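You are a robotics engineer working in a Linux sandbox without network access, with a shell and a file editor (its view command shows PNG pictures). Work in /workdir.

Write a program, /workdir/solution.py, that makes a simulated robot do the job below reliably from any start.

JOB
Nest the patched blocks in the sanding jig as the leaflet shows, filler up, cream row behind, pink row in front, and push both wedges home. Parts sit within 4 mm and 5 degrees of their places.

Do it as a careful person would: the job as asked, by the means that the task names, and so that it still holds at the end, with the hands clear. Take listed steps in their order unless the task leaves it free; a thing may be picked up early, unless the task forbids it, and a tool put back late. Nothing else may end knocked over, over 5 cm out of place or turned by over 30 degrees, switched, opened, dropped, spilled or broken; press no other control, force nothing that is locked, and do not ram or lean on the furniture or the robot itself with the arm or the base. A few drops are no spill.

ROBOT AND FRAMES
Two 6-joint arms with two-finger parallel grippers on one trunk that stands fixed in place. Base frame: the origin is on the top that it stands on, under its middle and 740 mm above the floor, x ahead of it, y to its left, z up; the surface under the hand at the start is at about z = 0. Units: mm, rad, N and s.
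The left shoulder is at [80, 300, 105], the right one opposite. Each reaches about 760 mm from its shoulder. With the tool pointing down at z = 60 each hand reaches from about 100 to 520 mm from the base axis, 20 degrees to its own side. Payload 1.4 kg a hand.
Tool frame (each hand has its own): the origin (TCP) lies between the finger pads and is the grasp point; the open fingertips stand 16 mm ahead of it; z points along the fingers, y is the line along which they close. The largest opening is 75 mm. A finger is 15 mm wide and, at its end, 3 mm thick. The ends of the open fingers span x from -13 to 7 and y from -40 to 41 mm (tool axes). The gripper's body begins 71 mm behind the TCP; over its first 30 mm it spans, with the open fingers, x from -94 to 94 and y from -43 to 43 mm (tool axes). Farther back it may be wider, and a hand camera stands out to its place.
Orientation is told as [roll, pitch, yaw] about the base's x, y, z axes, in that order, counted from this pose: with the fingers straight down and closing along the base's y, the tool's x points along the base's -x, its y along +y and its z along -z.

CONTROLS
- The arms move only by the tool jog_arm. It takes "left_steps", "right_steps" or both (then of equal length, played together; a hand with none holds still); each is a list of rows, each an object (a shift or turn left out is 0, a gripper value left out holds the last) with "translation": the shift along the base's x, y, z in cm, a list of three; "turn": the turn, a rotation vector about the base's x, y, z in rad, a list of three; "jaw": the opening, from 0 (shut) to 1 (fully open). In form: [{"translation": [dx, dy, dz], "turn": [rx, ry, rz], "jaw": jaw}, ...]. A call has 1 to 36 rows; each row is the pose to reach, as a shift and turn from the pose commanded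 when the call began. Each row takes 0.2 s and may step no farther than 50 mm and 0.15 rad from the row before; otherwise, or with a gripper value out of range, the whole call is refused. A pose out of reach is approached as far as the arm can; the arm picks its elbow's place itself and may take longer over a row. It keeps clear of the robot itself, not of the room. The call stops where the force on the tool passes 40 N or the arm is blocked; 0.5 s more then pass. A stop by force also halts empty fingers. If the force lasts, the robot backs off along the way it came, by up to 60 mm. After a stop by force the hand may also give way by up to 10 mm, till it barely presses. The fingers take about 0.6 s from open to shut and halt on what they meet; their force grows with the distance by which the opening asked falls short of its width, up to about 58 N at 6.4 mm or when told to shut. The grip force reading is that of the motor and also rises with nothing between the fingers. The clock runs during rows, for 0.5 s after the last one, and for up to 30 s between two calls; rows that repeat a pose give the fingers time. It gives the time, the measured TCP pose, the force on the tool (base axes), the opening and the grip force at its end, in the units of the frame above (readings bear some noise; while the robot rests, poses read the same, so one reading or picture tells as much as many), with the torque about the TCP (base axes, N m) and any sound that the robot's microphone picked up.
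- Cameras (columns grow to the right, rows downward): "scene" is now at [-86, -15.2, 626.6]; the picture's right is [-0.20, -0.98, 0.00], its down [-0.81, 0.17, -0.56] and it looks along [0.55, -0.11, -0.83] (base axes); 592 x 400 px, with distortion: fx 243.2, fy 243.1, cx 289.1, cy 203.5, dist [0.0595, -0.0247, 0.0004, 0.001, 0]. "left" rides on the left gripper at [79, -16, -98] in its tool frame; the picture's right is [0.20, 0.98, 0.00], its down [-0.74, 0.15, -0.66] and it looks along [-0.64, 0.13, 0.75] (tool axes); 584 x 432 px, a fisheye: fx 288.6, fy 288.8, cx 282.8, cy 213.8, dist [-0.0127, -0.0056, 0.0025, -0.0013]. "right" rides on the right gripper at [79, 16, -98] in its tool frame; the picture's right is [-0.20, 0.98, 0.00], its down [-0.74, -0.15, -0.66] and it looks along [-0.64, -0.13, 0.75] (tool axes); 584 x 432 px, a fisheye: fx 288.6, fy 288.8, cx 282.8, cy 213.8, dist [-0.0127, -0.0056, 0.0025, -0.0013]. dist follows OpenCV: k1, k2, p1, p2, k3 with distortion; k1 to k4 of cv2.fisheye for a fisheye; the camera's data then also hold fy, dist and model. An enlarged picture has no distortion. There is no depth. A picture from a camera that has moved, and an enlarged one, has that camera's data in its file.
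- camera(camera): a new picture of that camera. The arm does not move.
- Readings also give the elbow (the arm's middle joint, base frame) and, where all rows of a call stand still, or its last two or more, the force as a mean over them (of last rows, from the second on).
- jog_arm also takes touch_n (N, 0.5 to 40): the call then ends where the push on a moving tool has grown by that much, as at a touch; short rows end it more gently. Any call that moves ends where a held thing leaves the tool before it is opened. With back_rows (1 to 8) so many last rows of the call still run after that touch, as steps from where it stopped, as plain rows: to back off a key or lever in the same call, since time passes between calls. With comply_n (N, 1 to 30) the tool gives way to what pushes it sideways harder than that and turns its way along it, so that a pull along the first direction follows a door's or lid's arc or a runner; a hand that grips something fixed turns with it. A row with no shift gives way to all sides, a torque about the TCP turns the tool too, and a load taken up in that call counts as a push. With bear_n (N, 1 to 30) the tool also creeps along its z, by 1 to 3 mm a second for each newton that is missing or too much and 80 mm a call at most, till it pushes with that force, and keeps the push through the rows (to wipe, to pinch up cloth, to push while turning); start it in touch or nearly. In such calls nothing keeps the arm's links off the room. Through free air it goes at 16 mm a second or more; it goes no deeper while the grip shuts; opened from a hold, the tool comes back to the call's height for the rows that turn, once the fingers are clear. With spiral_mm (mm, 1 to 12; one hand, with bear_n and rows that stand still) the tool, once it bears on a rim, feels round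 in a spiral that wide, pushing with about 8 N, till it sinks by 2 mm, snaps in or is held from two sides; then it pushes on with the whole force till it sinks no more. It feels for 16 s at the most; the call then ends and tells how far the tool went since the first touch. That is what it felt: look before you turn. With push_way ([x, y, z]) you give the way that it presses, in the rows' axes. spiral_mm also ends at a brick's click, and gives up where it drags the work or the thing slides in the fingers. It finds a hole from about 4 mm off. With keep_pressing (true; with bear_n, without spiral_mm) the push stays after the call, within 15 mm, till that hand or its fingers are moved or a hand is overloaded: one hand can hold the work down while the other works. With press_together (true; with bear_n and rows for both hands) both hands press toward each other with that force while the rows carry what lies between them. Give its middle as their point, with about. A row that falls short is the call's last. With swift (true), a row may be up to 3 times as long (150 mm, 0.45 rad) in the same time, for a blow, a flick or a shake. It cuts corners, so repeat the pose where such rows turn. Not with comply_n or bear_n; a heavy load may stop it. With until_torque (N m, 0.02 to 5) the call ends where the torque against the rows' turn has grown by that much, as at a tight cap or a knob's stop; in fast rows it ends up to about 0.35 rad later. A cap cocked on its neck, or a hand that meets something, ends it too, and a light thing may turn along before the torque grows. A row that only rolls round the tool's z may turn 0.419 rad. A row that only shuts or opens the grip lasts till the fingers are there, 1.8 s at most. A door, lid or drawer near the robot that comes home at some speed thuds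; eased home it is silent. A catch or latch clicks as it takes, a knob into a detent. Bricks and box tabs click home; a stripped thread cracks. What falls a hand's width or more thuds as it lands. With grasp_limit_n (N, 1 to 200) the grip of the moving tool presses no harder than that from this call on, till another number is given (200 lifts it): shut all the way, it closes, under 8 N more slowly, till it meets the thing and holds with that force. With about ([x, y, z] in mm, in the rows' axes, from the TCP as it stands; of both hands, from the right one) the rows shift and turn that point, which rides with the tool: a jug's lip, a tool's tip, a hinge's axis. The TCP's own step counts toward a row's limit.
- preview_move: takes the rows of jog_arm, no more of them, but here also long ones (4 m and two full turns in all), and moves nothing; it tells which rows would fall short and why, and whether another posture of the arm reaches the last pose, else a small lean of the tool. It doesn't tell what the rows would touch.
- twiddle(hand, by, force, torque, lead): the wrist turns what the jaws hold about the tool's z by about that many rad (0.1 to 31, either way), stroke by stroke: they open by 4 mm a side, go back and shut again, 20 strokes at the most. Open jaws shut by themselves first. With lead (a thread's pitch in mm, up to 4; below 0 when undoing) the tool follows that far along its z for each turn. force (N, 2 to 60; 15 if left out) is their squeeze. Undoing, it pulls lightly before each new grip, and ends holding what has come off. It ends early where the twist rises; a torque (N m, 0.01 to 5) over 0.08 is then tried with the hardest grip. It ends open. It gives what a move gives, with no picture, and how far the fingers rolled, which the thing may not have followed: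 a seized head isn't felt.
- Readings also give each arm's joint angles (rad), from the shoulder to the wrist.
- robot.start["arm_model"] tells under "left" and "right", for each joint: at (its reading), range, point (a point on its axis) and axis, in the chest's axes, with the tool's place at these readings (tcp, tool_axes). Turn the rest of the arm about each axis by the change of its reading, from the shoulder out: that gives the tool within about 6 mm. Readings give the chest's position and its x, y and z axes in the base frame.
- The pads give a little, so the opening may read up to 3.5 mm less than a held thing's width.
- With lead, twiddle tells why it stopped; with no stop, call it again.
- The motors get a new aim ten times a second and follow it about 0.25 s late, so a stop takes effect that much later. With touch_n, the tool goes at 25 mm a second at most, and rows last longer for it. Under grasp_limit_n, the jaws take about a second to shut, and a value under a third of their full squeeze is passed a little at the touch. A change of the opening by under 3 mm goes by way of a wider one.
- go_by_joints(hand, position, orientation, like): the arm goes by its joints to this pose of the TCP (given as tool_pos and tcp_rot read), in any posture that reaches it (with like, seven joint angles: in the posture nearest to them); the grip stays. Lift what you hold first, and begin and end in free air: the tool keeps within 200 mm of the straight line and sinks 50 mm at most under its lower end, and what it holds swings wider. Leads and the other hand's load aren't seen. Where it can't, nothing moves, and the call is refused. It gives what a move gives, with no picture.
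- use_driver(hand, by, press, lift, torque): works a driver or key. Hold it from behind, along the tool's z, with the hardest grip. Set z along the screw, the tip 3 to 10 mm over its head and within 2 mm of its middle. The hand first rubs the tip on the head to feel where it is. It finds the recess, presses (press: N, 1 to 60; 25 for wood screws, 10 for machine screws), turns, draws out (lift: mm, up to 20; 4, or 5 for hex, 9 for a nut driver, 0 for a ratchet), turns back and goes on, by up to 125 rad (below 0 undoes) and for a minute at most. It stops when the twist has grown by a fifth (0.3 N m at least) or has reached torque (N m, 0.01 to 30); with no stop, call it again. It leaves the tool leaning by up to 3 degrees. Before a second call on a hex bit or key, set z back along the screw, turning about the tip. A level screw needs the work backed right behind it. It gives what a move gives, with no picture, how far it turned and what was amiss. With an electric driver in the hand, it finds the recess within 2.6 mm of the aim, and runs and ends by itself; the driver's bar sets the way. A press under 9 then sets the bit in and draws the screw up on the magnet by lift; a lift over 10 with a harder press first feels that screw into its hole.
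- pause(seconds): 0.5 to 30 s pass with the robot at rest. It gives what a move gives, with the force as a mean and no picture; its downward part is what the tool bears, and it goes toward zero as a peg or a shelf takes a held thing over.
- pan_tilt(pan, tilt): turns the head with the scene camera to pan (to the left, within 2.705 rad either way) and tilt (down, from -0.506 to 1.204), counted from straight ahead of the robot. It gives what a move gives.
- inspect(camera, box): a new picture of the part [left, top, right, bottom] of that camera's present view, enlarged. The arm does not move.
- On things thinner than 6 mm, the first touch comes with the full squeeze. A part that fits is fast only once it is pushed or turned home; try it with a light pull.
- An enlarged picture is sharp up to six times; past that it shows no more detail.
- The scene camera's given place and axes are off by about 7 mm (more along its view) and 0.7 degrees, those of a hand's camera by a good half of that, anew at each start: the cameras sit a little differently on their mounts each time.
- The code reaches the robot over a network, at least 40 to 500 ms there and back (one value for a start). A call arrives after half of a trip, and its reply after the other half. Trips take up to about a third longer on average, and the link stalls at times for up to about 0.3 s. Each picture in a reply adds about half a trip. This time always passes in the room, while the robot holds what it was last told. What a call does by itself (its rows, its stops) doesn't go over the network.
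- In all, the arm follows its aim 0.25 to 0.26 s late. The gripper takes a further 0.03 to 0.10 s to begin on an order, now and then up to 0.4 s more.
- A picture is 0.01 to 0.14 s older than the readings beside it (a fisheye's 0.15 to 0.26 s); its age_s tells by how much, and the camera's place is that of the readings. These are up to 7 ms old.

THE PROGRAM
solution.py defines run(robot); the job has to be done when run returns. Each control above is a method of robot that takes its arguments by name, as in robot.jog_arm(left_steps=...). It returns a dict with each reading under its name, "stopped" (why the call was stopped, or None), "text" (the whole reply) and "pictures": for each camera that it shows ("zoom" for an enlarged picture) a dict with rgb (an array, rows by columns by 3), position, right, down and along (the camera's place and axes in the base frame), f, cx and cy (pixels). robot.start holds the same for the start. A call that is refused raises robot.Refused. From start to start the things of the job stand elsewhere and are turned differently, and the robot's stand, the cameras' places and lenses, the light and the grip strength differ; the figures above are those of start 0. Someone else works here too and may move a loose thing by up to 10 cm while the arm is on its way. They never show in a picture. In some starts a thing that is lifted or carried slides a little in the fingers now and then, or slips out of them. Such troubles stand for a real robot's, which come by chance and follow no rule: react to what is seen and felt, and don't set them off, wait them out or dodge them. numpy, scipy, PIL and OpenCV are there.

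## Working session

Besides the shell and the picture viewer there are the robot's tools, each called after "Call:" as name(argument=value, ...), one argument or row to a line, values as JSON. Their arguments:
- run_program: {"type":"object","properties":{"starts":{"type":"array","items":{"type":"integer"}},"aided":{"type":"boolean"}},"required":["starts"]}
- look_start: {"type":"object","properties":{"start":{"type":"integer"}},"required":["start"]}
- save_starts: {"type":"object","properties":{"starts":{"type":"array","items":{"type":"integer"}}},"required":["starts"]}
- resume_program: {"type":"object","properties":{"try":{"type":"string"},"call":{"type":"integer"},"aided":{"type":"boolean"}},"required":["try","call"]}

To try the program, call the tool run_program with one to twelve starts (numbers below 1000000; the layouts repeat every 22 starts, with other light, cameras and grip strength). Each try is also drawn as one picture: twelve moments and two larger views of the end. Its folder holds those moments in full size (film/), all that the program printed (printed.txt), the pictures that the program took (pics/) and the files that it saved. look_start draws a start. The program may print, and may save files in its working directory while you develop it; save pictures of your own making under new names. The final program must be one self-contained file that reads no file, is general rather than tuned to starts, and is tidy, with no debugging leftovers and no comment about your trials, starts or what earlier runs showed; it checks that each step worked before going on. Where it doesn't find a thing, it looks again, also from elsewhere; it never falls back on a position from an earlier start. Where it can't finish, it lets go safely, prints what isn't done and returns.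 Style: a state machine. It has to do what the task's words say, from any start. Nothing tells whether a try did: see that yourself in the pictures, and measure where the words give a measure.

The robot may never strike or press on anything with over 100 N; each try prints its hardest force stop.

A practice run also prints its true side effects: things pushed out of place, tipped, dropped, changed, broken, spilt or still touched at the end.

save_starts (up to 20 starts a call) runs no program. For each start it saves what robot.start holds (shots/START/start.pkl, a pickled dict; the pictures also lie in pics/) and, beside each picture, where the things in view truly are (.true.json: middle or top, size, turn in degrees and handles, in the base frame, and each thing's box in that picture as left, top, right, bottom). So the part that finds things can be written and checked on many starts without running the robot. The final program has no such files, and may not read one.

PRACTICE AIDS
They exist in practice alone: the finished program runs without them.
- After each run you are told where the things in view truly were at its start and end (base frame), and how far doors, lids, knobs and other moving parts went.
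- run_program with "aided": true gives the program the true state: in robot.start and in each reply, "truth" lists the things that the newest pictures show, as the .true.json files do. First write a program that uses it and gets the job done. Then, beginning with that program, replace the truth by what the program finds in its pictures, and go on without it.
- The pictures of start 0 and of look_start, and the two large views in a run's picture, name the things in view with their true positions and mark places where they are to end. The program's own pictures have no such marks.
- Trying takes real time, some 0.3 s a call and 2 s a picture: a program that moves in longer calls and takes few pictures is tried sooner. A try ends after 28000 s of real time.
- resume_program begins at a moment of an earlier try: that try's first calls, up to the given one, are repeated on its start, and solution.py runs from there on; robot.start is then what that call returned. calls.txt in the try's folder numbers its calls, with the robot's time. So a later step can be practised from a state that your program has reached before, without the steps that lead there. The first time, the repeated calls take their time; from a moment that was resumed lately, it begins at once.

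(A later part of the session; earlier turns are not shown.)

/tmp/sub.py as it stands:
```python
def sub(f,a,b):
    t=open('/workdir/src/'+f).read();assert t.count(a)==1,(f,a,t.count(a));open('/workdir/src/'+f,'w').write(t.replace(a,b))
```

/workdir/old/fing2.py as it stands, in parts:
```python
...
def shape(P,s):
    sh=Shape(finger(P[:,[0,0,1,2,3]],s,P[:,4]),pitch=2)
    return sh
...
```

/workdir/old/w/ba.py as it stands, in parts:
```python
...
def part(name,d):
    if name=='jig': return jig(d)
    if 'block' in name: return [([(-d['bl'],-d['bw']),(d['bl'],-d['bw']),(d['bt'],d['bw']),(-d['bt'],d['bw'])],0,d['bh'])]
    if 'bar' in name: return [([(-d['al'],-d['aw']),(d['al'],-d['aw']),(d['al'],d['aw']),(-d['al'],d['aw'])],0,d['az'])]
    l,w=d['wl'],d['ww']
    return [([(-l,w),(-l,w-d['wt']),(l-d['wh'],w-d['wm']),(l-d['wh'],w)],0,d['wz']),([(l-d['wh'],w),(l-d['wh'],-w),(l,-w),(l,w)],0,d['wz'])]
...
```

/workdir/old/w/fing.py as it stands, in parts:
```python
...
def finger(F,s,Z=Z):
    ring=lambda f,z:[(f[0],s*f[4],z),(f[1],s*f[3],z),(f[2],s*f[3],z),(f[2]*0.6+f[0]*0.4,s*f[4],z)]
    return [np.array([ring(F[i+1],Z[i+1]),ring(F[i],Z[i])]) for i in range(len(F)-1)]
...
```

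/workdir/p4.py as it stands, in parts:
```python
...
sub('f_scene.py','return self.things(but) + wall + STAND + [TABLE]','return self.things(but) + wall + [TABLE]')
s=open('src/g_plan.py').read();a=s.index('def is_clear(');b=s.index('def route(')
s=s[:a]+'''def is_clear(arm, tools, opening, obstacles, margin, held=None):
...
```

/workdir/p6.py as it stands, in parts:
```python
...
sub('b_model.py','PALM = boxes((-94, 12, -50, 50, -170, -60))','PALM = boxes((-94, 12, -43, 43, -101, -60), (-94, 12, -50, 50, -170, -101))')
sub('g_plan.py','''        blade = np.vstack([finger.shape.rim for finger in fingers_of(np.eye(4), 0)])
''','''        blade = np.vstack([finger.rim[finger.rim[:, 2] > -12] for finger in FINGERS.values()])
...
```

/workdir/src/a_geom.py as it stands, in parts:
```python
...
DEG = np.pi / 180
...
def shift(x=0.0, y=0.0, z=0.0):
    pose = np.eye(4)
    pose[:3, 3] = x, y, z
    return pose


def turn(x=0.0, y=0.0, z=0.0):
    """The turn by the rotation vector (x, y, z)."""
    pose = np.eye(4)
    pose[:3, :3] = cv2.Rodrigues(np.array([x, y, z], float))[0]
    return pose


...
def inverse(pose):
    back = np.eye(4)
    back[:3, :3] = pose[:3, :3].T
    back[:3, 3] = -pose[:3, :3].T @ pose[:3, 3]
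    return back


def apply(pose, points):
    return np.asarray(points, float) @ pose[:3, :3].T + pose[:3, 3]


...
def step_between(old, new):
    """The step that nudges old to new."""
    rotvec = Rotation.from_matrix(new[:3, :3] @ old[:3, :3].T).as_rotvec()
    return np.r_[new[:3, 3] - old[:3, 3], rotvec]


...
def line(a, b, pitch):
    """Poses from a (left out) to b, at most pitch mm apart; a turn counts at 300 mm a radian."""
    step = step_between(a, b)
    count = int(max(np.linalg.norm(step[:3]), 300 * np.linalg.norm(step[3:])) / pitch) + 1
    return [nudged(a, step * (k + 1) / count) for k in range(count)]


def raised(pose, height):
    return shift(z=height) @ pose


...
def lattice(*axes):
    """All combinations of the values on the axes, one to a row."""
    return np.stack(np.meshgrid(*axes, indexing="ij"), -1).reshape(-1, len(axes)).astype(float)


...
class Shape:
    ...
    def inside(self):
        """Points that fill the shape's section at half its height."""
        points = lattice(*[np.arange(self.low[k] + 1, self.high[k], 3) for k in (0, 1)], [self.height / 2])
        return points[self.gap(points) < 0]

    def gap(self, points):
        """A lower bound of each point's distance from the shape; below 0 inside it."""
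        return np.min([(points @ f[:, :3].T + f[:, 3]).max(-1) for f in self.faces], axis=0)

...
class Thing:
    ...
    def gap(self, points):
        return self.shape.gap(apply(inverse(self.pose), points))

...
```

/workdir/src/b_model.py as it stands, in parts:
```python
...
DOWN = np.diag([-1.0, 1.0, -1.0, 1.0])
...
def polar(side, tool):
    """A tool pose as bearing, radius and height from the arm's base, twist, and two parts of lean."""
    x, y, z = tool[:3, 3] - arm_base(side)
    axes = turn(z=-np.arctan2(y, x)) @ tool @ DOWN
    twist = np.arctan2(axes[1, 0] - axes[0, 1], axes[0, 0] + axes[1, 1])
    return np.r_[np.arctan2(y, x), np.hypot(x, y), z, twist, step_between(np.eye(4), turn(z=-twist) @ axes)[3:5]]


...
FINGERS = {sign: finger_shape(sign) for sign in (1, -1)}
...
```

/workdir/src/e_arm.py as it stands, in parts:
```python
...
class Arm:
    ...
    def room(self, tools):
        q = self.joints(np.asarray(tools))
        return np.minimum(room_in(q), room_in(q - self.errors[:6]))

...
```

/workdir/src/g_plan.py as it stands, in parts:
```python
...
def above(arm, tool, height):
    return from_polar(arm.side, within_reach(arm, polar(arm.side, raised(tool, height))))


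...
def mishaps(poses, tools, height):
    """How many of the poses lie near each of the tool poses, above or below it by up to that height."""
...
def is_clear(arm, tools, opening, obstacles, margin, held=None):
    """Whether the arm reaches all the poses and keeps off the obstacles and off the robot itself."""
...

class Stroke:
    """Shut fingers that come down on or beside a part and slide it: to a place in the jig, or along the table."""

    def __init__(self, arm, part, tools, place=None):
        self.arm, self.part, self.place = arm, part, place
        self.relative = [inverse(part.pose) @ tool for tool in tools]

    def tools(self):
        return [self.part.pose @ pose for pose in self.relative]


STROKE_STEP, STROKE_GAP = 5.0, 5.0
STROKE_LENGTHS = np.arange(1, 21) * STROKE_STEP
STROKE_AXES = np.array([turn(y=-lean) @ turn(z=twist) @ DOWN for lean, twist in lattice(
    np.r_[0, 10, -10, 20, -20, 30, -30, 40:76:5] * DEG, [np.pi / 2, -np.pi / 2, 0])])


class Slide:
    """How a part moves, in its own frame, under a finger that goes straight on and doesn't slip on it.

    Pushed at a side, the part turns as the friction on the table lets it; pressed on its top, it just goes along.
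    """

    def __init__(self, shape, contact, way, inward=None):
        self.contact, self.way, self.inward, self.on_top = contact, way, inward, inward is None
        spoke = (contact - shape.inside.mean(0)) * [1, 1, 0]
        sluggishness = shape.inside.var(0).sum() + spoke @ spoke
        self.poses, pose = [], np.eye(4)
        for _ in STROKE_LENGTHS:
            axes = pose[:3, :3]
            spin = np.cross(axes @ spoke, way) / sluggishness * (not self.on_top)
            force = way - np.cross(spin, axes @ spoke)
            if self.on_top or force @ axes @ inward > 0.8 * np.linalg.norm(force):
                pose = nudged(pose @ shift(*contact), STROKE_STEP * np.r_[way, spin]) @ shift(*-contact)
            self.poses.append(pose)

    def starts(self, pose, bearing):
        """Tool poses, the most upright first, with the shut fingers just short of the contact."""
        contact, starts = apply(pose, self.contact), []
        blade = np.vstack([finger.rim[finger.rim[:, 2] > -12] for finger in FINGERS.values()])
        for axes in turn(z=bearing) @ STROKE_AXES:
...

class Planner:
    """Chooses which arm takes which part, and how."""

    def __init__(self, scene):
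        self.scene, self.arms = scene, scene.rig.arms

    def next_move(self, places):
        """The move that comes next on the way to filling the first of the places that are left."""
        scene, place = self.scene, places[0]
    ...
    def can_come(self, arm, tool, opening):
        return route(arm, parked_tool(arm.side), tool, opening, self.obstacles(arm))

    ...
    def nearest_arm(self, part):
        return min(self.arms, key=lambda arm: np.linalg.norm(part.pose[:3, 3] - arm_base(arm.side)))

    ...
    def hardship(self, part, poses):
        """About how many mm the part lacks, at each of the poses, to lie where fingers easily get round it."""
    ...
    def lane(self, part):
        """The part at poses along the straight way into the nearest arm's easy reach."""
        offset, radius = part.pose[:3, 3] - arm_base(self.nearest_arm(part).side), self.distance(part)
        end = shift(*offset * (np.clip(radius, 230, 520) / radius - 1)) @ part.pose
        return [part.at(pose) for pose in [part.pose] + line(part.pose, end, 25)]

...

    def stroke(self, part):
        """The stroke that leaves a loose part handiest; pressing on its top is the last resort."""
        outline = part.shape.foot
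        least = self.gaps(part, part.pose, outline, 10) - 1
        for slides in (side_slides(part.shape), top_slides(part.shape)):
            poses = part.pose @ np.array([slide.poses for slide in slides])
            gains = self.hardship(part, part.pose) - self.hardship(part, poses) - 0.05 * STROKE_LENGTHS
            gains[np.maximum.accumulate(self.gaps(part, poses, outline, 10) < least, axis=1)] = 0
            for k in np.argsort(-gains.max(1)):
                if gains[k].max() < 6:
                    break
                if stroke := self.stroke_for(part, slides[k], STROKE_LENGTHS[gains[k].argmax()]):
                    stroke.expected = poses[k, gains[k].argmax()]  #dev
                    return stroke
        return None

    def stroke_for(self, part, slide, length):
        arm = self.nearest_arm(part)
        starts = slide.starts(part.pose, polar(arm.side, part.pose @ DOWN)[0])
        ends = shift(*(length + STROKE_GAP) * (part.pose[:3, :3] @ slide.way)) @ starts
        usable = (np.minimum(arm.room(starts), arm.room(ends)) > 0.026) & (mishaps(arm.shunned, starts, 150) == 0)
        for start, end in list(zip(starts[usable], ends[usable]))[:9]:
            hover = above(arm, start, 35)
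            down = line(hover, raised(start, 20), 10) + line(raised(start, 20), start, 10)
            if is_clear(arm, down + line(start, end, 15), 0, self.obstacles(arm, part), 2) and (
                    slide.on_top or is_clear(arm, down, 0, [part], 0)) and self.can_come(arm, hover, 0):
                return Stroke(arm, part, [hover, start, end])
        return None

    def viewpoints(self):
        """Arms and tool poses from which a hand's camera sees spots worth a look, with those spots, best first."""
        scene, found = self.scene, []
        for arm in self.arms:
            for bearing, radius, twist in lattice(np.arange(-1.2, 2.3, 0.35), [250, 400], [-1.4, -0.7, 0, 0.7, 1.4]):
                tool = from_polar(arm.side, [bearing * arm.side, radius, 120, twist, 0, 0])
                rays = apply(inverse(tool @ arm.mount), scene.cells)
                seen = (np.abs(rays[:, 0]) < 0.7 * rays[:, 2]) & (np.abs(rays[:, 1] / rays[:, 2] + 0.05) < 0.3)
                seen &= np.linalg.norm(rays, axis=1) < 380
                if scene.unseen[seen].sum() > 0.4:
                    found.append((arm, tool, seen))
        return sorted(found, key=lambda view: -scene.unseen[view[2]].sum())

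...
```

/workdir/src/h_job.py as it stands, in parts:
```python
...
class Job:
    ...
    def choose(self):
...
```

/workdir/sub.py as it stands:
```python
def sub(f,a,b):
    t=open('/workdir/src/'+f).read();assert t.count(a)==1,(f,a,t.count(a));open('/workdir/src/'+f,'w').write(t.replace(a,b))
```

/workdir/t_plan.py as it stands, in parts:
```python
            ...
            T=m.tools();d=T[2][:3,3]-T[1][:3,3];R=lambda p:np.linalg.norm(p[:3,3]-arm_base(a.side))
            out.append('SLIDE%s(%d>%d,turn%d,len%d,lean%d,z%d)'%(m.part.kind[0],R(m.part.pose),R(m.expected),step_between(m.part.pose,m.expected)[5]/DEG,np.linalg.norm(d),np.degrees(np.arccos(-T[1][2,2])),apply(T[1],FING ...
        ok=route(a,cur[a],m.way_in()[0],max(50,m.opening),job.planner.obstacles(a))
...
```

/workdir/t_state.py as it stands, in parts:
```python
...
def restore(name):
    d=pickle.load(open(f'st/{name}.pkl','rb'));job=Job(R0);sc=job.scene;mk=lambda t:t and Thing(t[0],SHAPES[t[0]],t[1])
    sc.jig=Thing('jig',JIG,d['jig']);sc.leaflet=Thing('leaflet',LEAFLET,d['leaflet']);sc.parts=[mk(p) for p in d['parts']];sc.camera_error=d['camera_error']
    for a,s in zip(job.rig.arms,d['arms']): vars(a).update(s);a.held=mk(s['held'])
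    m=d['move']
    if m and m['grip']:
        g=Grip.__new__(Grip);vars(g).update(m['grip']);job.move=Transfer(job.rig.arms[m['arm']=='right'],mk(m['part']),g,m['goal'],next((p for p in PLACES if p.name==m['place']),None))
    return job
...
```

View /workdir/v/a.png

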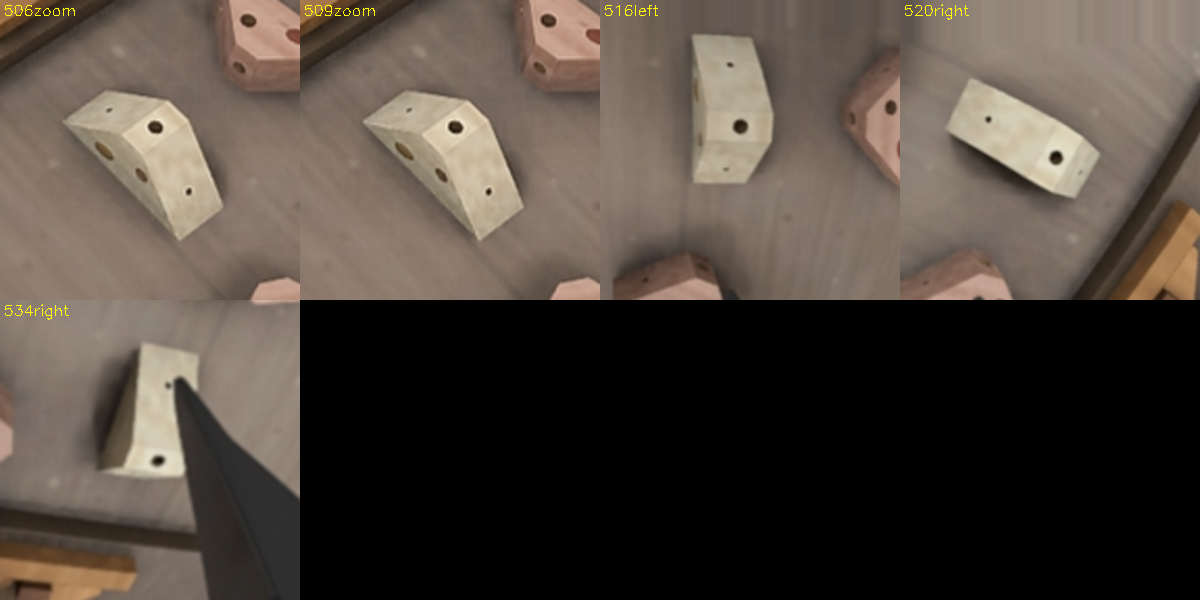

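View /workdir/runs/017_start16/film.png

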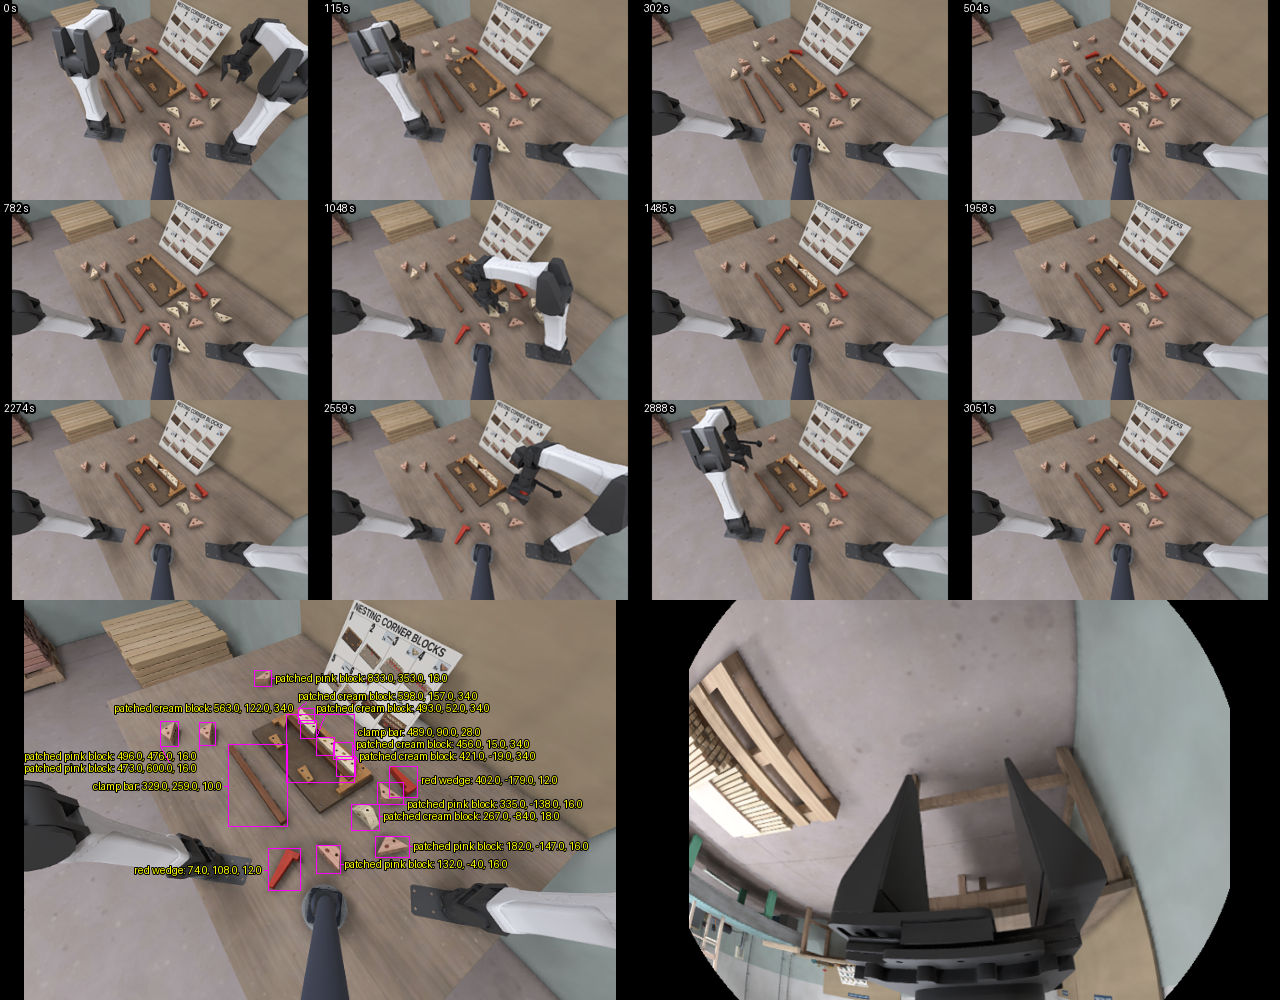

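```bash
cd /workdir && python3 - <<'E'
import re
from sub import sub
s=open('src/g_plan.py').read()
a=s.index('class Stroke:');b=s.index('class Planner:')
s=s[:a]+'''class Stroke:
    """Shut fingers that come down on or beside a part and slide it: to a place in the jig, or along the table."""

    def __init__(self, arm, part, tools, place=None):
        self.arm, self.part, self.place = arm, part, place
        self.relative = [inverse(part.pose) @ tool for tool in tools]

    def tools(self):
        return [self.part.pose @ pose for pose in self.relative]


STROKE_GAP = 5.0
STROKE_LENGTHS = np.arange(10, 101, 5)
STROKE_WAYS = np.array([apply(turn(z=angle), [1, 0, 0]) for angle in np.arange(24) * 15 * DEG])
STROKE_AXES = np.array([turn(z=swing) @ turn(y=-lean) @ turn(z=twist) @ DOWN for swing, lean, twist in lattice(
    np.r_[0, 25, -25] * DEG, np.r_[0, 10, -10, 20, -20, 30, -30, 40:76:5] * DEG, [np.pi / 2, -np.pi / 2, 0])
    if not swing or lean >= 40 * DEG])
BLADE = np.vstack([finger.rim[finger.rim[:, 2] > -12] for finger in FINGERS.values()])


class Contact:
    """Where a finger meets a part to slide it, in the part's frame: at a side with its normal, or on top."""

    def __init__(self, point, normal=None):
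        self.point, self.on_top = point, normal is None
        self.normal = np.zeros(3) if self.on_top else normal
        self.press = 6.0 if self.on_top else 3.0    # how much lower the soft arm is aimed

    def starts(self, pose, bearing):
        """Tool poses, the most upright first, with the shut fingers just short of the contact."""
        point, outward, starts = apply(pose, self.point), pose[:3, :3] @ self.normal, []
        for axes in turn(z=bearing) @ STROKE_AXES:
            for depth in (2,) if self.on_top else (16, 9) if axes[2, 2] < -np.cos(66 * DEG) else ():
                tool = raised(axes, point[2] - depth - apply(axes, BLADE)[:, 2].min())
                low = apply(tool, BLADE)
                low = low[low[:, 2] < (low[:, 2].min() + 1 if self.on_top else point[2])]
                front = np.average(low, 0, np.exp((low.mean(0) - low) @ outward / 1.5))
                starts.append(shift(*(point - front + STROKE_GAP * outward)[:2]) @ tool)
        return np.array(starts)


def side_contacts(shape, way):
    """Behind the part's middle, so that it won't turn, on a side that the finger won't slip along."""
    for aside in (0, 5, -5):
        ray = shape.inside.mean(0) + aside * np.cross(way, [0, 0, 1]) - np.outer(np.arange(0, 200, 0.5), way)
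        point = ray[np.argmax(shape.gap(ray) > 0)]
        normal = (shape.gap(point + 3 * np.eye(3)) - shape.gap(point - 3 * np.eye(3))) / 6
        if normal @ way < -0.82:
            yield Contact(np.r_[point[:2], shape.height], normal * [1, 1, 0])


def top_contacts(shape, way):
    """Near the part's middle line, and so far back on the top that the part won't tip."""
    spots = shape.inside[(shape.gap(shape.inside) < -5) & (np.abs(shape.inside[:, 0]) < 45)]
    aside = np.abs(np.cross(spots - shape.inside.mean(0), way)[:, 2])
    fit = (aside < 14) & (shape.gap(spots + 18 * way) < 0) & (shape.gap(spots * [1, 1, 1.95]) < 0)
    spots = spots[fit][np.argsort(aside[fit])]
    if len(spots):
        for spot in (spots[0], spots[np.argmax(spots @ way)]):
            yield Contact(np.r_[spot[:2], shape.height])


'''+s[b:]
a=s.index('    def stroke(self, part):');b=s.index('    def viewpoints(self):')
s=s[:a]+'''    def stroke(self, part):
        """The stroke that leaves a loose part handiest; one at its side is preferred to one on its top."""
        poses = part.pose @ np.array([[shift(*length * way) for length in STROKE_LENGTHS] for way in STROKE_WAYS])
        gains = self.hardship(part, part.pose) - self.hardship(part, poses) - 0.05 * STROKE_LENGTHS
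        gaps = self.gaps(part, poses, part.shape.foot, 10)
        gains[np.maximum.accumulate(gaps < self.gaps(part, part.pose, part.shape.foot, 10) - 1, axis=1)] = 0
        options = [(gain.max() / (1 + contact.on_top), contact, way, STROKE_LENGTHS[gain.argmax()])
                   for gain, way in zip(gains, STROKE_WAYS) if gain.max() > 5
                   for contact in [*side_contacts(part.shape, way), *top_contacts(part.shape, way)]]
        strokes = (self.stroke_for(part, *option[1:]) for option in sorted(options, key=lambda option: -option[0]))
        return next(filter(None, strokes), None)

    def stroke_for(self, part, contact, way, length):
        arm = self.nearest_arm(part)
        starts = contact.starts(part.pose, polar(arm.side, part.pose @ DOWN)[0])
        ends = shift(*(length + STROKE_GAP) * (part.pose[:3, :3] @ way)) @ starts
        usable = (np.minimum(arm.room(starts), arm.room(ends)) > 0.026) & (mishaps(arm.shunned, starts, 150) == 0)
        obstacles = self.obstacles(arm, part)
        pairs = (pair for pair in zip(starts[usable], ends[usable]) if is_clear(arm, pair, 0, obstacles, 2))
        for (start, end), _ in zip(pairs, range(5)):
            hover = above(arm, start, 35)
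            down = line(hover, raised(start, 20), 10) + line(raised(start, 20), start, 10)
            if is_clear(arm, down + line(start, end, 15), 0, obstacles, 2) and (
                    contact.on_top or is_clear(arm, down, 0, [part], 0)) and self.can_come(arm, hover, 0):
                stroke = Stroke(arm, part, [hover, raised(start, -contact.press), raised(end, -contact.press)])
                stroke.expected = part.pose @ shift(*length * way); stroke.top = contact.on_top  #dev
                return stroke
        return None

'''+s[b:]
open('src/g_plan.py','w').write(s)
sub('g_plan.py',"end = shift(*offset * (np.clip(radius, 230, 520) / radius - 1)) @ part.pose","easy = np.clip(radius + np.clip(340 - radius, -70, 70), 230, 520)\n        end = shift(*offset * (easy / radius - 1)) @ part.pose")
t=open('t_plan.py').read()
t=t.replace("out.append('SLIDE%s(%d>%d,turn%d,len%d,lean%d,z%d)'%(m.part.kind[0],R(m.part.pose),R(m.expected),step_between(m.part.pose,m.expected)[5]/DEG,","out.append('%s%s(%d>%d,len%d,lean%d,z%d)'%('TOP' if m.top else 'SIDE',m.part.kind[0],R(m.part.pose),R(m.expected),")
open('t_plan.py','w').write(t)
E
cat > t_x.py <<'E'
from t_state import *
job=restore('017_start9_182');t=time.time();s=job.choose();print(s,time.time()-t)
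E
python3 t_x.py | cut -c1-250; (timeout 500 python3 t_plan.py 16 > v/p16.txt 2>&1 &) ; timeout 500 python3 t_plan.py 15 19; sleep 5; cat v/p16.txt
```

```text
<bound method Job.approach of <h_job.Job object at 0x7ff99c3edfd0>> 2.429032564163208
15 79 18 SpL-45 SIDEp(583>489,len104,lean29,z12) SIDEc(595>517,len104,lean30,z11) SpL-15 SIDEc(673>573,len104,lean50,z19) ScL-30 TOPw(703>641,len99,lean50,z15) ScL-20 SIDEw(641>549,len105,lean40,z4) SwL20 TOPp(724>624,len104,lean59,z23) SIDEp(624>525,len105,lean40,z12) bL5 cL25 cL-40~5 cR-10 cL25 ScL-5 cL20 cL-35 pR-10 pL-5 pL-25 pL-25 pL5 SIDEp(221>236,len65,lean30,z20) pL0 bL0~5 pushl wL5 pushl SwR0 wR-5 pushl
19 61 4 SpR-10 SpR-40 ScR-20 SIDEp(627>538,len105,lean40,z11) SIDEw(673>605,len104,lean45,z11) SpR-25 SIDEw(605>531,len85,lean30,z13) SwR-30 TOPc(718>618,len104,lean50,z23) SIDEc(618>518,len104,lean40,z12) bR10 cL-10 ScL0 cL-15 ScR0 cR35 cR30 ScR-10 cR30 ScR-20 cL-25 pR10 pR10 pR0 pL-15 pR0 SpL25 pR10 bR0 pushr wL-35 pushr wR-15 pushr
16 93 6 ScL-15 SIDEp(618>519,len104,lean40,z12) SpL-30 SIDEc(629>544,len104,lean40,z12) SIDEw(680>678,len104,lean45,z12) SIDEw(678>620,len65,lean50,z11) SIDEw(620>580,len64,lean40,z5) SIDEc(544>477,len89,lean19,z12) SIDEw(580>528,len95,lean29,z5) SpL-5 ScL-10 SpL-25 SwL-25 SIDEc(705>635,len104,lean60,z21) SpL-15 ScL-45 SpL-10 TOPp(775>676,len105,lean70,z18) SIDEp(676>585,len104,lean50,z18) SpL-35 bL10 cL35 ScL-5 cL30 cR-10 cR-20 cR-30 ScR10 cL25 pR-10 pR-20 pL-30 pL10 pL15 pL5 bL-5 pushl wL-10 pushl wR-5 pushl
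```

```bash
cd /workdir && ls && wc -l src/* && cat build.py
```

```text
back0.pkl
build.py
data0.py
devbase.py
devhead.py
dv.py
held.pkl
kin.py
kin0.py
lay
loc0.pkl
loc1.pkl
mont.py
old
p1.py
p2.py
p3.py
p4.py
p5.py
p6.py
pics
runs
shots
solution.py
src
st
start0
sub.py
t0.py
t_a.py
t_aim.py
t_back.py
t_back2.py
t_back3.py
t_canput.py
t_drop.py
t_ends.py
t_heldb.py
t_helddump.py
t_jig.py
t_kin.py
t_lag.py
t_lays.py
t_loc.py
t_locb.py
t_locdump.py
t_mast.py
t_mast2.py
t_mast3.py
t_mast4.py
t_plan.py
t_probe.py
t_probe2.py
t_prof.py
t_reach.py
t_route.py
t_seat.py
t_sh.py
t_short.py
t_show.py
t_state.py
t_stop.py
t_strk.py
t_stroke.py
t_sv.py
t_top.py
t_x.py
tr.py
v
vis0.py
   252 src/a_geom.py
   178 src/b_model.py
   229 src/c_view.py
   153 src/d_find.py
   270 src/e_arm.py
   297 src/f_scene.py
   526 src/g_plan.py
   354 src/h_job.py
    11 src/z_collect.py
    20 src/z_probe.py
  2290 total
"""python3 build.py dev|final [last module] -> solution.py"""
import sys,glob,re,os
def build(mode,extra=None):
    files=sorted(f for f in glob.glob('/workdir/src/[a-y]_*.py'))+([f'/workdir/src/{extra}.py'] if extra else [])
    out=[]
    for f in files:
        t=open(f).read();t=re.sub(r'^from [a-z]_\w+ import \*\n+','',t,flags=re.M)
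        if mode=='final': t=re.sub(r'^.*#dev\n','',t,flags=re.M)
        out.append(t.strip('\n'))
    text='\n\n\n'.join(out)+'\n'
    if mode=='final': return (open('/workdir/src/head.txt').read() if os.path.exists('/workdir/src/head.txt') else '')+text
    return open('/workdir/devhead.py').read()+text+'\n_main = run\ndef run(robot): _dev_run(robot, _main)\n'
if __name__=='__main__':
    t=build(*sys.argv[1:]);compile(t,'solution.py','exec');open('/workdir/solution.py','w').write(t);print(len(t.splitlines()),'lines')
```

```bash
cd /workdir && cat src/a_geom.py src/b_model.py
```

```text
import re
from contextlib import suppress
from functools import cache, cached_property
from itertools import product

import cv2
import numpy as np
from scipy.optimize import linear_sum_assignment
from scipy.spatial import ConvexHull
from scipy.spatial.transform import Rotation

DEG = np.pi / 180


# ---------------------------------------------------------------- poses (4 x 4, mm)

def shift(x=0.0, y=0.0, z=0.0):
    pose = np.eye(4)
    pose[:3, 3] = x, y, z
    return pose


def turn(x=0.0, y=0.0, z=0.0):
    """The turn by the rotation vector (x, y, z)."""
    pose = np.eye(4)
    pose[:3, :3] = cv2.Rodrigues(np.array([x, y, z], float))[0]
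    return pose


def planar(x, y, yaw, z=0.0):
    return shift(x, y, z) @ turn(z=yaw)


def inverse(pose):
    back = np.eye(4)
    back[:3, :3] = pose[:3, :3].T
    back[:3, 3] = -pose[:3, :3].T @ pose[:3, 3]
    return back


def apply(pose, points):
    return np.asarray(points, float) @ pose[:3, :3].T + pose[:3, 3]


def swept(poses, points):
    """The points at each of many poses, all in one list."""
    poses = np.asarray(poses)
    return (points @ poses[:, :3, :3].transpose(0, 2, 1) + poses[:, None, :3, 3]).reshape(-1, 3)


def nudged(pose, step):
    """The pose shifted by step[:3] and turned about its own origin by step[3:] (outer axes)."""
    new = turn(*step[3:]) @ pose
    new[:3, 3] = pose[:3, 3] + step[:3]
    return new


def step_between(old, new):
    """The step that nudges old to new."""
    rotvec = Rotation.from_matrix(new[:3, :3] @ old[:3, :3].T).as_rotvec()
    return np.r_[new[:3, 3] - old[:3, 3], rotvec]


def apart(a, b):
    """The distance and the angle between two poses."""
    step = step_between(a, b)
    return np.linalg.norm(step[:3]), np.linalg.norm(step[3:])


def lever(offset):
    """Takes a body's step at one point to its step at a point that far off."""
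    matrix = np.eye(6)
    matrix[:3, 3:] = np.cross(np.eye(3), offset).T
    return matrix


def line(a, b, pitch):
    """Poses from a (left out) to b, at most pitch mm apart; a turn counts at 300 mm a radian."""
    step = step_between(a, b)
    count = int(max(np.linalg.norm(step[:3]), 300 * np.linalg.norm(step[3:])) / pitch) + 1
    return [nudged(a, step * (k + 1) / count) for k in range(count)]


def raised(pose, height):
    return shift(z=height) @ pose


def yaw_of(pose):
    return np.arctan2(pose[1, 0], pose[0, 0])


def levelled(pose, z):
    return planar(pose[0, 3], pose[1, 3], yaw_of(pose), z)


def at_most(vector, length):
    return vector * min(1.0, length / max(np.linalg.norm(vector), 1e-9))


def spread(mm_xy, mm_z, deg_tilt, deg_yaw):
    """A covariance of pose steps."""
    return np.diag(np.square([mm_xy, mm_xy, mm_z, deg_tilt * DEG, deg_tilt * DEG, deg_yaw * DEG]) + 1e-12)


def draws(covariance, count):
    """Trial steps that cover a covariance, the first of them being none."""
    unit = np.random.default_rng(0).normal(size=(count, 6))
    unit[0] = 0
    return unit @ np.linalg.cholesky(covariance).T


def lattice(*axes):
    """All combinations of the values on the axes, one to a row."""
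    return np.stack(np.meshgrid(*axes, indexing="ij"), -1).reshape(-1, len(axes)).astype(float)


# ---------------------------------------------------------------- shapes

def box(x0, x1, y0, y1):
    return [(x0, y0), (x1, y0), (x1, y1), (x0, y1)]


def prism(outline, z0, z1):
    return np.array([[(x, y, z) for x, y in outline] for z in (z0, z1)], float)


class Shape:
    """Convex solids, each a lower and an upper ring of corners, with samples along their edges.

    Plain solids have no samples. Ovals (x, y, z, long radius, short radius, yaw) are marks on top.
    """

    def __init__(self, solids, plain=(), ovals=(), pitch=2.5):
        self.solids, self.pitch = list(solids) + list(plain), pitch
        self.faces = [np.unique(ConvexHull(s.reshape(-1, 3)).equations.round(6), axis=0)
                      for s in self.solids]
        self.corners = np.concatenate([s.reshape(-1, 3) for s in self.solids])
        self.low, self.high = self.corners.min(0), self.corners.max(0)
        self.height = self.high[2]
        self.radius = np.linalg.norm(self.corners, axis=1).max()
        rows = []
        for k, solid in enumerate(solids):
            own = np.concatenate(list(self._edges(solid, pitch)))
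            for faces in self.faces[:k] + self.faces[k + 1:len(solids)]:
                own = own[(own[:, :3] @ faces[:, :3].T + faces[:, 3]).max(1) > 0.7]
            rows.append(own)
        self.rim = np.concatenate(rows)[:, :3]
        for x, y, z, a, b, yaw in ovals:
            t = np.linspace(0, 2 * np.pi, int(2 * (a + b)), endpoint=False)[:, None]
            c, s, one = np.cos(t), np.sin(t), np.ones_like(t)
            rows.append(np.hstack([apply(planar(x, y, yaw, z), np.hstack([a * c, b * s, 0 * t])),
                                   apply(turn(z=yaw), np.hstack([-a * s, b * c, 0 * t])),
                                   one * [0, 0, 1, 0, 0, 1, 0.6]]))
        self.ovals = ovals
        rows = np.concatenate(rows)
        self.points = rows[:, :3]
        self.tangents = rows[:, 3:6] / np.linalg.norm(rows[:, 3:6], axis=1, keepdims=True)
        self.sides = rows[:, 6:12].reshape(-1, 2, 3)
        self.weights = rows[:, 12]

    @staticmethod
    def _edges(solid, pitch):
        low, high = solid
        count, middle = len(low), solid.mean((0, 1))

        def normal(a, b, on_face):
            n = np.cross(a, b)
            return n / np.linalg.norm(n) * np.sign(n @ (on_face - middle))

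        walls = [normal(high[(i + 1) % count] - low[i], high[i] - low[(i + 1) % count],
                        solid[:, [i, (i + 1) % count]].mean((0, 1))) for i in range(count)]
        foot, top = (normal(r[2] - r[0], r[3] - r[1], r.mean(0)) for r in solid)
        for i in range(count):
            j = (i + 1) % count
            for a, b, n1, n2, weight in ((high[i], high[j], top, walls[i], 1.0),
                                         (low[i], high[i], walls[i - 1], walls[i], 0.7),
                                         (low[i], low[j], foot, walls[i], 0.3)):
                n = max(1, int(np.linalg.norm(b - a) / pitch))
                at = a + (b - a) * ((np.arange(n) + 0.5) / n)[:, None]
                yield np.hstack([at, np.tile(np.r_[b - a, n1, n2, weight], (n, 1))])

    @cached_property
    def skin(self):
        """Points all over the solids' faces."""
        points = []
        for low, high in self.solids:
            lengths = np.linalg.norm([low[1] - low[0], low[3] - low[0], high[0] - low[0]], axis=1)
            shares = lattice(*[np.linspace(0, 1, int(length / max(self.pitch, 6)) + 2) for length in lengths])
            a, b, c = shares[(shares % 1 == 0).any(1)].T[..., None]
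            ring = (1 - c[:, None]) * low + c[:, None] * high
            near, far = (1 - a) * ring[:, 0] + a * ring[:, 1], (1 - a) * ring[:, 3] + a * ring[:, 2]
            points.append((1 - b) * near + b * far)
        return np.concatenate(points)

    @cached_property
    def foot(self):
        """Some points along the outline, a little above what the shape stands on."""
        return self.rim[self.rim[:, 2] < self.low[2] + 0.1][::3] + [0, 0, 4]

    @cached_property
    def inside(self):
        """Points that fill the shape's section at half its height."""
        points = lattice(*[np.arange(self.low[k] + 1, self.high[k], 3) for k in (0, 1)], [self.height / 2])
        return points[self.gap(points) < 0]

    def gap(self, points):
        """A lower bound of each point's distance from the shape; below 0 inside it."""
        return np.min([(points @ f[:, :3].T + f[:, 3]).max(-1) for f in self.faces], axis=0)

    def hides(self, eye, points):
        """Which points lie behind the shape as seen from the eye (all in the shape's frame)."""
        hidden = np.zeros(len(points), bool)
        for faces in self.faces:
            start = faces[:, :3] @ eye + faces[:, 3] + 0.2
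            drop = start - (points @ faces[:, :3].T + faces[:, 3] + 0.2)
            cross = start / np.where(np.abs(drop) < 1e-9, 1e-9, drop)
            enter = np.where(drop > -1e-9, cross, 0).max(1)
            leave = np.where(drop <= -1e-9, cross, 1).min(1)
            hidden |= np.maximum(enter, 0) < np.minimum(leave, 1)
        return hidden


class Thing:
    def __init__(self, kind, shape, pose):
        self.kind, self.shape, self.pose = kind, shape, pose

    def at(self, pose):
        return Thing(self.kind, self.shape, pose)

    def skin(self):
        return apply(self.pose, self.shape.skin)

    def gap(self, points):
        return self.shape.gap(apply(inverse(self.pose), points))

    def least_gap(self, points, limit):
        """The least distance of the points from the thing, if it is under the limit."""
        local = apply(inverse(self.pose), points)
        near = local[((local > self.shape.low - limit) & (local < self.shape.high + limit)).all(1)]
        return min(limit, self.shape.gap(near).min()) if len(near) else limit


def clearance(points, things, limit):
    """The least distance of the points from all the things, up to the limit."""
    points = points[np.argsort(points[:, 2])]
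    low, high, least = points.min(0) - limit, points.max(0) + limit, limit
    for thing in things:
        corners = apply(thing.pose, thing.shape.corners)
        if (corners.max(0) > low).all() and (corners.min(0) < high).all():
            below = np.searchsorted(points[:, 2], corners[:, 2].max() + limit)
            least = min(least, thing.least_gap(points[:below], limit))
    return least
from a_geom import *


# ---------------------------------------------------------------- the parts and the jig

FOOT = 1.0      # lower edges are eased, so they show this much above what they stand on
BOARD = 18.0    # top of the jig's board
FENCE = 32.0    # top of its fence, rails, teeth and cleats

BLOCK = Shape([prism([(-41.9, -17.9), (41.9, -17.9), (7, 17.9), (-7, 17.9)], FOOT, 31)],
              ovals=[(10.5, 3, 31, 3.9, 3.9, 0), (-13, -7, 31, 6.5, 4.5, 20 * DEG)])
BAR = Shape([prism(box(-171, 171, -10, 10), FOOT, 20)], pitch=3)
WEDGE = Shape([prism([(-50, 19), (-50, 7), (34, -7), (34, 19)], FOOT, 24), prism(box(34, 50, -19, 19), FOOT, 24)])
SHAPES = {"cream": BLOCK, "pink": BLOCK, "bar": BAR, "wedge": WEDGE}
NAMES = {"cream": "cream block", "pink": "pink block", "bar": "bar", "wedge": "wedge"}
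COUNTS = {"cream": 6, "pink": 6, "bar": 2, "wedge": 2}


def jig_shape():
    """The origin lies on the table under the middle of the fence's face; x is back, y is left."""
    outlines = [box(0, 20, -190, 190), box(-107, 0, 172, 190), box(-107, 0, -190, -172)]
    for a, b in ((-2.3, -34), (-58.2, -90.1)):
        outlines += [[(a, 172), (a, 165), (b, 134.2), (b, 172)], [(a, -172), (a, -134.2), (b, -165.1), (b, -172)]]
    for left, right in ((125, 65), (-45, -105)):
        outlines.append([(-158.2, left), (-127.5, left), (-137.5, right), (-158.2, right)])
    screws = [(10.3, y) for y in (-160, 0, 160)] + [(-148, y) for y in (112, 78, -58, -92)]
    return Shape([prism(outline, BOARD + FOOT, FENCE) for outline in outlines],
                 plain=[prism(box(-185, 24, -199, 199), 0, BOARD)],
                 ovals=[(x, y, FENCE, 4, 4, 0) for x, y in screws], pitch=3)


def leaflet_shape():
    """The origin lies in the middle of the card's foot."""
    def slab(depth):
        return np.array([prism(box(0, depth, -210, 210), 0, 0)[0], prism(box(135, 137, -210, 210), 265, 265)[0]])

    return Shape([slab(2)], plain=[slab(195)], pitch=8)


JIG, LEAFLET = jig_shape(), leaflet_shape()


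class Place:
    """Where a part belongs in the jig's frame, where the hand lets go of it, and the way it is then pushed.

    The fingers hold the part aside of its middle, toward the jig's left, to stay off its neighbour.
    """

    def __init__(self, name, kind, x, y, yaw, offset=(0, 0), push=None, aside=0.0):
        self.name, self.kind, self.pose = name, kind, planar(x, y, yaw * DEG, BOARD)
        self.release, self.push, self.aside = shift(*offset) @ self.pose, push, aside * np.sign(yaw)


def row_of(kind, x, order):
    """The blocks are laid from both ends and a little outward, which leaves the last one more room."""
    joints = [k + 1 if k < order[-1] else k - 6 if k > order[-1] else 0 for k in range(6)]
    return [Place(f"{kind} block {k + 1} from the left", kind, x, 124.25 - 49.7 * k, -90 if k % 2 else 90,
                  (0, 0.4 * joints[k]), aside=-3.5 * np.sign(joints[k]) * (abs(joints[k]) > 1)) for k in order]


MIDDLE_BAR = Place("middle bar", "bar", -46, 0, 90, (-1.5, 0))
FRONT_BAR = Place("front bar", "bar", -102, 0, 90, (-11, 0), push=(1, 0))
CREAM_ROW, PINK_ROW = row_of("cream", -18, (0, 1, 5, 4, 3, 2)), row_of("pink", -74, (5, 4, 0, 1, 2, 3))
WEDGES = [Place(f"{name} wedge", "wedge", -131, y, -90, (-9, -70), push=(0, 1))
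          for name, y in (("left", 95), ("right", -75))]
PLACES = [MIDDLE_BAR] + CREAM_ROW + PINK_ROW + [FRONT_BAR] + WEDGES


# ---------------------------------------------------------------- the robot

SIDES = {"left": 1, "right": -1}
UPPER_ARM, FOREARM, CRANK, WRIST = 264.0, np.hypot(245, 60), np.arctan2(60, 245), 74.0
TCP_FROM_WRIST = np.array([44.0, 0.0, 166.25])
JOINT_LOW = np.array([-2.583, -1.536, 0.035, -1.536, 0.035, -2.059])
JOINT_HIGH = np.array([3.019, 2.059, 3.054, 1.536, 3.107, 2.059])
DOWN = np.diag([-1.0, 1.0, -1.0, 1.0])
TIP = 16.0      # the fingertips stand this far ahead of the TCP
WIDEST = 75.0


def arm_base(side):
    return np.array([60.0, 300.0 * side, 0.0])


def arm_frames(side, q):
    """The frames after each of the six joints."""
    waist = shift(*arm_base(side)) @ turn(z=-side * q[0])
    shoulder = waist @ shift(20, 0, 105) @ turn(y=q[1])
    elbow = shoulder @ shift(z=UPPER_ARM) @ turn(y=q[2])
    pitch = elbow @ shift(-60, 0, 245) @ turn(y=q[3] - np.pi)
    yaw = pitch @ shift(z=-WRIST) @ turn(x=side * (q[4] - np.pi / 2))
    return waist, shoulder, elbow, pitch, yaw, yaw @ turn(z=side * q[5])


def joints_for(side, tools):
    """The joint angles for one or many tool poses; not a number where the arm is too short."""
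    tools = np.asarray(tools)
    axes = tools[..., :3, :3] @ DOWN[:3, :3]
    wrist = tools[..., :3, 3] - tools[..., :3, :3] @ TCP_FROM_WRIST - arm_base(side)
    bearing = np.arctan2(wrist[..., 1], wrist[..., 0])
    c, s = np.cos(bearing)[..., None], np.sin(bearing)[..., None]
    ahead, across = c * axes[..., 0, :] + s * axes[..., 1, :], c * axes[..., 1, :] - s * axes[..., 0, :]
    pitch = np.arctan2(ahead[..., 2], axes[..., 2, 2])
    out = np.hypot(wrist[..., 0], wrist[..., 1]) - 20 + WRIST * np.sin(pitch)
    up = wrist[..., 2] - 105 + WRIST * np.cos(pitch)
    cosine = (out ** 2 + up ** 2 - UPPER_ARM ** 2 - FOREARM ** 2) / (2 * UPPER_ARM * FOREARM)
    bend = np.arccos(np.where(np.abs(cosine) <= 1, cosine, np.nan))
    lift = np.arctan2(out, up) - np.arctan2(FOREARM * np.sin(bend), UPPER_ARM + FOREARM * np.cos(bend))
    return np.stack([-side * bearing, lift, bend + CRANK, pitch + np.pi - lift - bend - CRANK,
                     np.pi / 2 - side * np.arcsin(np.clip(across[..., 2], -1, 1)),
                     side * np.arctan2(across[..., 0], across[..., 1])], -1)


def room_in(q):
    """How far (rad) the joints stay from their limits and the elbow from straight; -1 out of reach."""
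    bend = q[..., 2] - CRANK
    room = np.minimum(np.minimum(q - JOINT_LOW, JOINT_HIGH - q).min(-1), np.maximum(bend / 2 - 0.1, bend / 6))
    return np.nan_to_num(room, nan=-1.0)


def polar(side, tool):
    """A tool pose as bearing, radius and height from the arm's base, twist, and two parts of lean."""
    x, y, z = tool[:3, 3] - arm_base(side)
    axes = turn(z=-np.arctan2(y, x)) @ tool @ DOWN
    twist = np.arctan2(axes[1, 0] - axes[0, 1], axes[0, 0] + axes[1, 1])
    return np.r_[np.arctan2(y, x), np.hypot(x, y), z, twist, step_between(np.eye(4), turn(z=-twist) @ axes)[3:5]]


def from_polar(side, places):
    """The tool poses for one or many polar places."""
    bearing, radius, z, twist, *lean = np.asarray(places, float).T
    tools = np.zeros(bearing.shape + (4, 4)) + DOWN
    axes = Rotation.from_rotvec(np.multiply.outer(bearing + twist, [0, 0, 1])) * Rotation.from_rotvec(
        np.transpose([*lean, 0 * z]))
    tools[..., :3, :3] = axes.as_matrix() @ DOWN[:3, :3]
    tools[..., :3, 3] = arm_base(side) + np.transpose([radius * np.cos(bearing), radius * np.sin(bearing), z])
    return tools


def finger_shape(sign):
    sections = [(5.9, -5.05, 0.1, 2.87, 16), (6, -17.5, 0.07, 5.32, 2.05),
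                (6.2, -29.8, 0.9, 7.6, -11.5), (6.4, -54.65, 2.56, 18.96, -39.3)]
    rings = [[(near, sign * outer, z), (near, sign * inner, z), (far, sign * inner, z),
              (0.6 * far + 0.4 * near, sign * outer, z)] for near, far, inner, outer, z in sections]
    carriage = prism(box(-55, 7, sign * 1, sign * 27), -62, -38)
    shape = Shape([np.array([root, end]) for end, root in zip(rings, rings[1:])], plain=[carriage], pitch=2)
    shape.weights = np.where(shape.points[:, 2] > -36, 1.0, 0.0)
    return shape


def boxes(*bounds):
    return Shape([prism(box(*bound[:4]), *bound[4:]) for bound in bounds], pitch=20)


FINGERS = {sign: finger_shape(sign) for sign in (1, -1)}
PALM = boxes((-94, 12, -43, 43, -101, -60), (-94, 12, -50, 50, -170, -101))
CAMERA_CASE = boxes((10, 98, -43, 43, -130, -71))
LINKS = [boxes((-38, 48, -38, 38, 0, 135)),
         boxes((-33, 33, -36, 36, -30, 190), (-42, 42, -48, 48, 190, 303)),
         boxes((-95, 35, -44, 44, -38, 100), (-95, -25, -40, 40, 100, 275)),
         boxes((-40, 40, -42, 42, -108, 33))]
MAST = boxes((-66, 66, -66, 66, 0, 55), (-55, 62, -58, 58, 55, 600))     # with the room that the arms leave it
STAND = [Thing("mast", MAST, shift(-60))] + [
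    Thing("plinth", boxes((-42, 42, -105, 105, 0, 8)), shift(*arm_base(side))) for side in (1, -1)]
TABLE = Thing("table", boxes((-1000, 1200, -1200, 1200, -200, 0)), np.eye(4))
WALL = boxes((325, 600, -1000, 1000, 0, 900))       # in the jig's frame


def fingers_of(tool, opening):
    return [Thing("finger", FINGERS[sign], tool @ shift(y=sign * opening / 2)) for sign in (1, -1)]


def hand_of(tool, opening):
    return fingers_of(tool, opening) + [Thing("palm", PALM, tool), Thing("camera", CAMERA_CASE, tool)]


def links_of(side, q):
    return [Thing("link", shape, frame) for shape, frame in zip(LINKS, arm_frames(side, q))]
```

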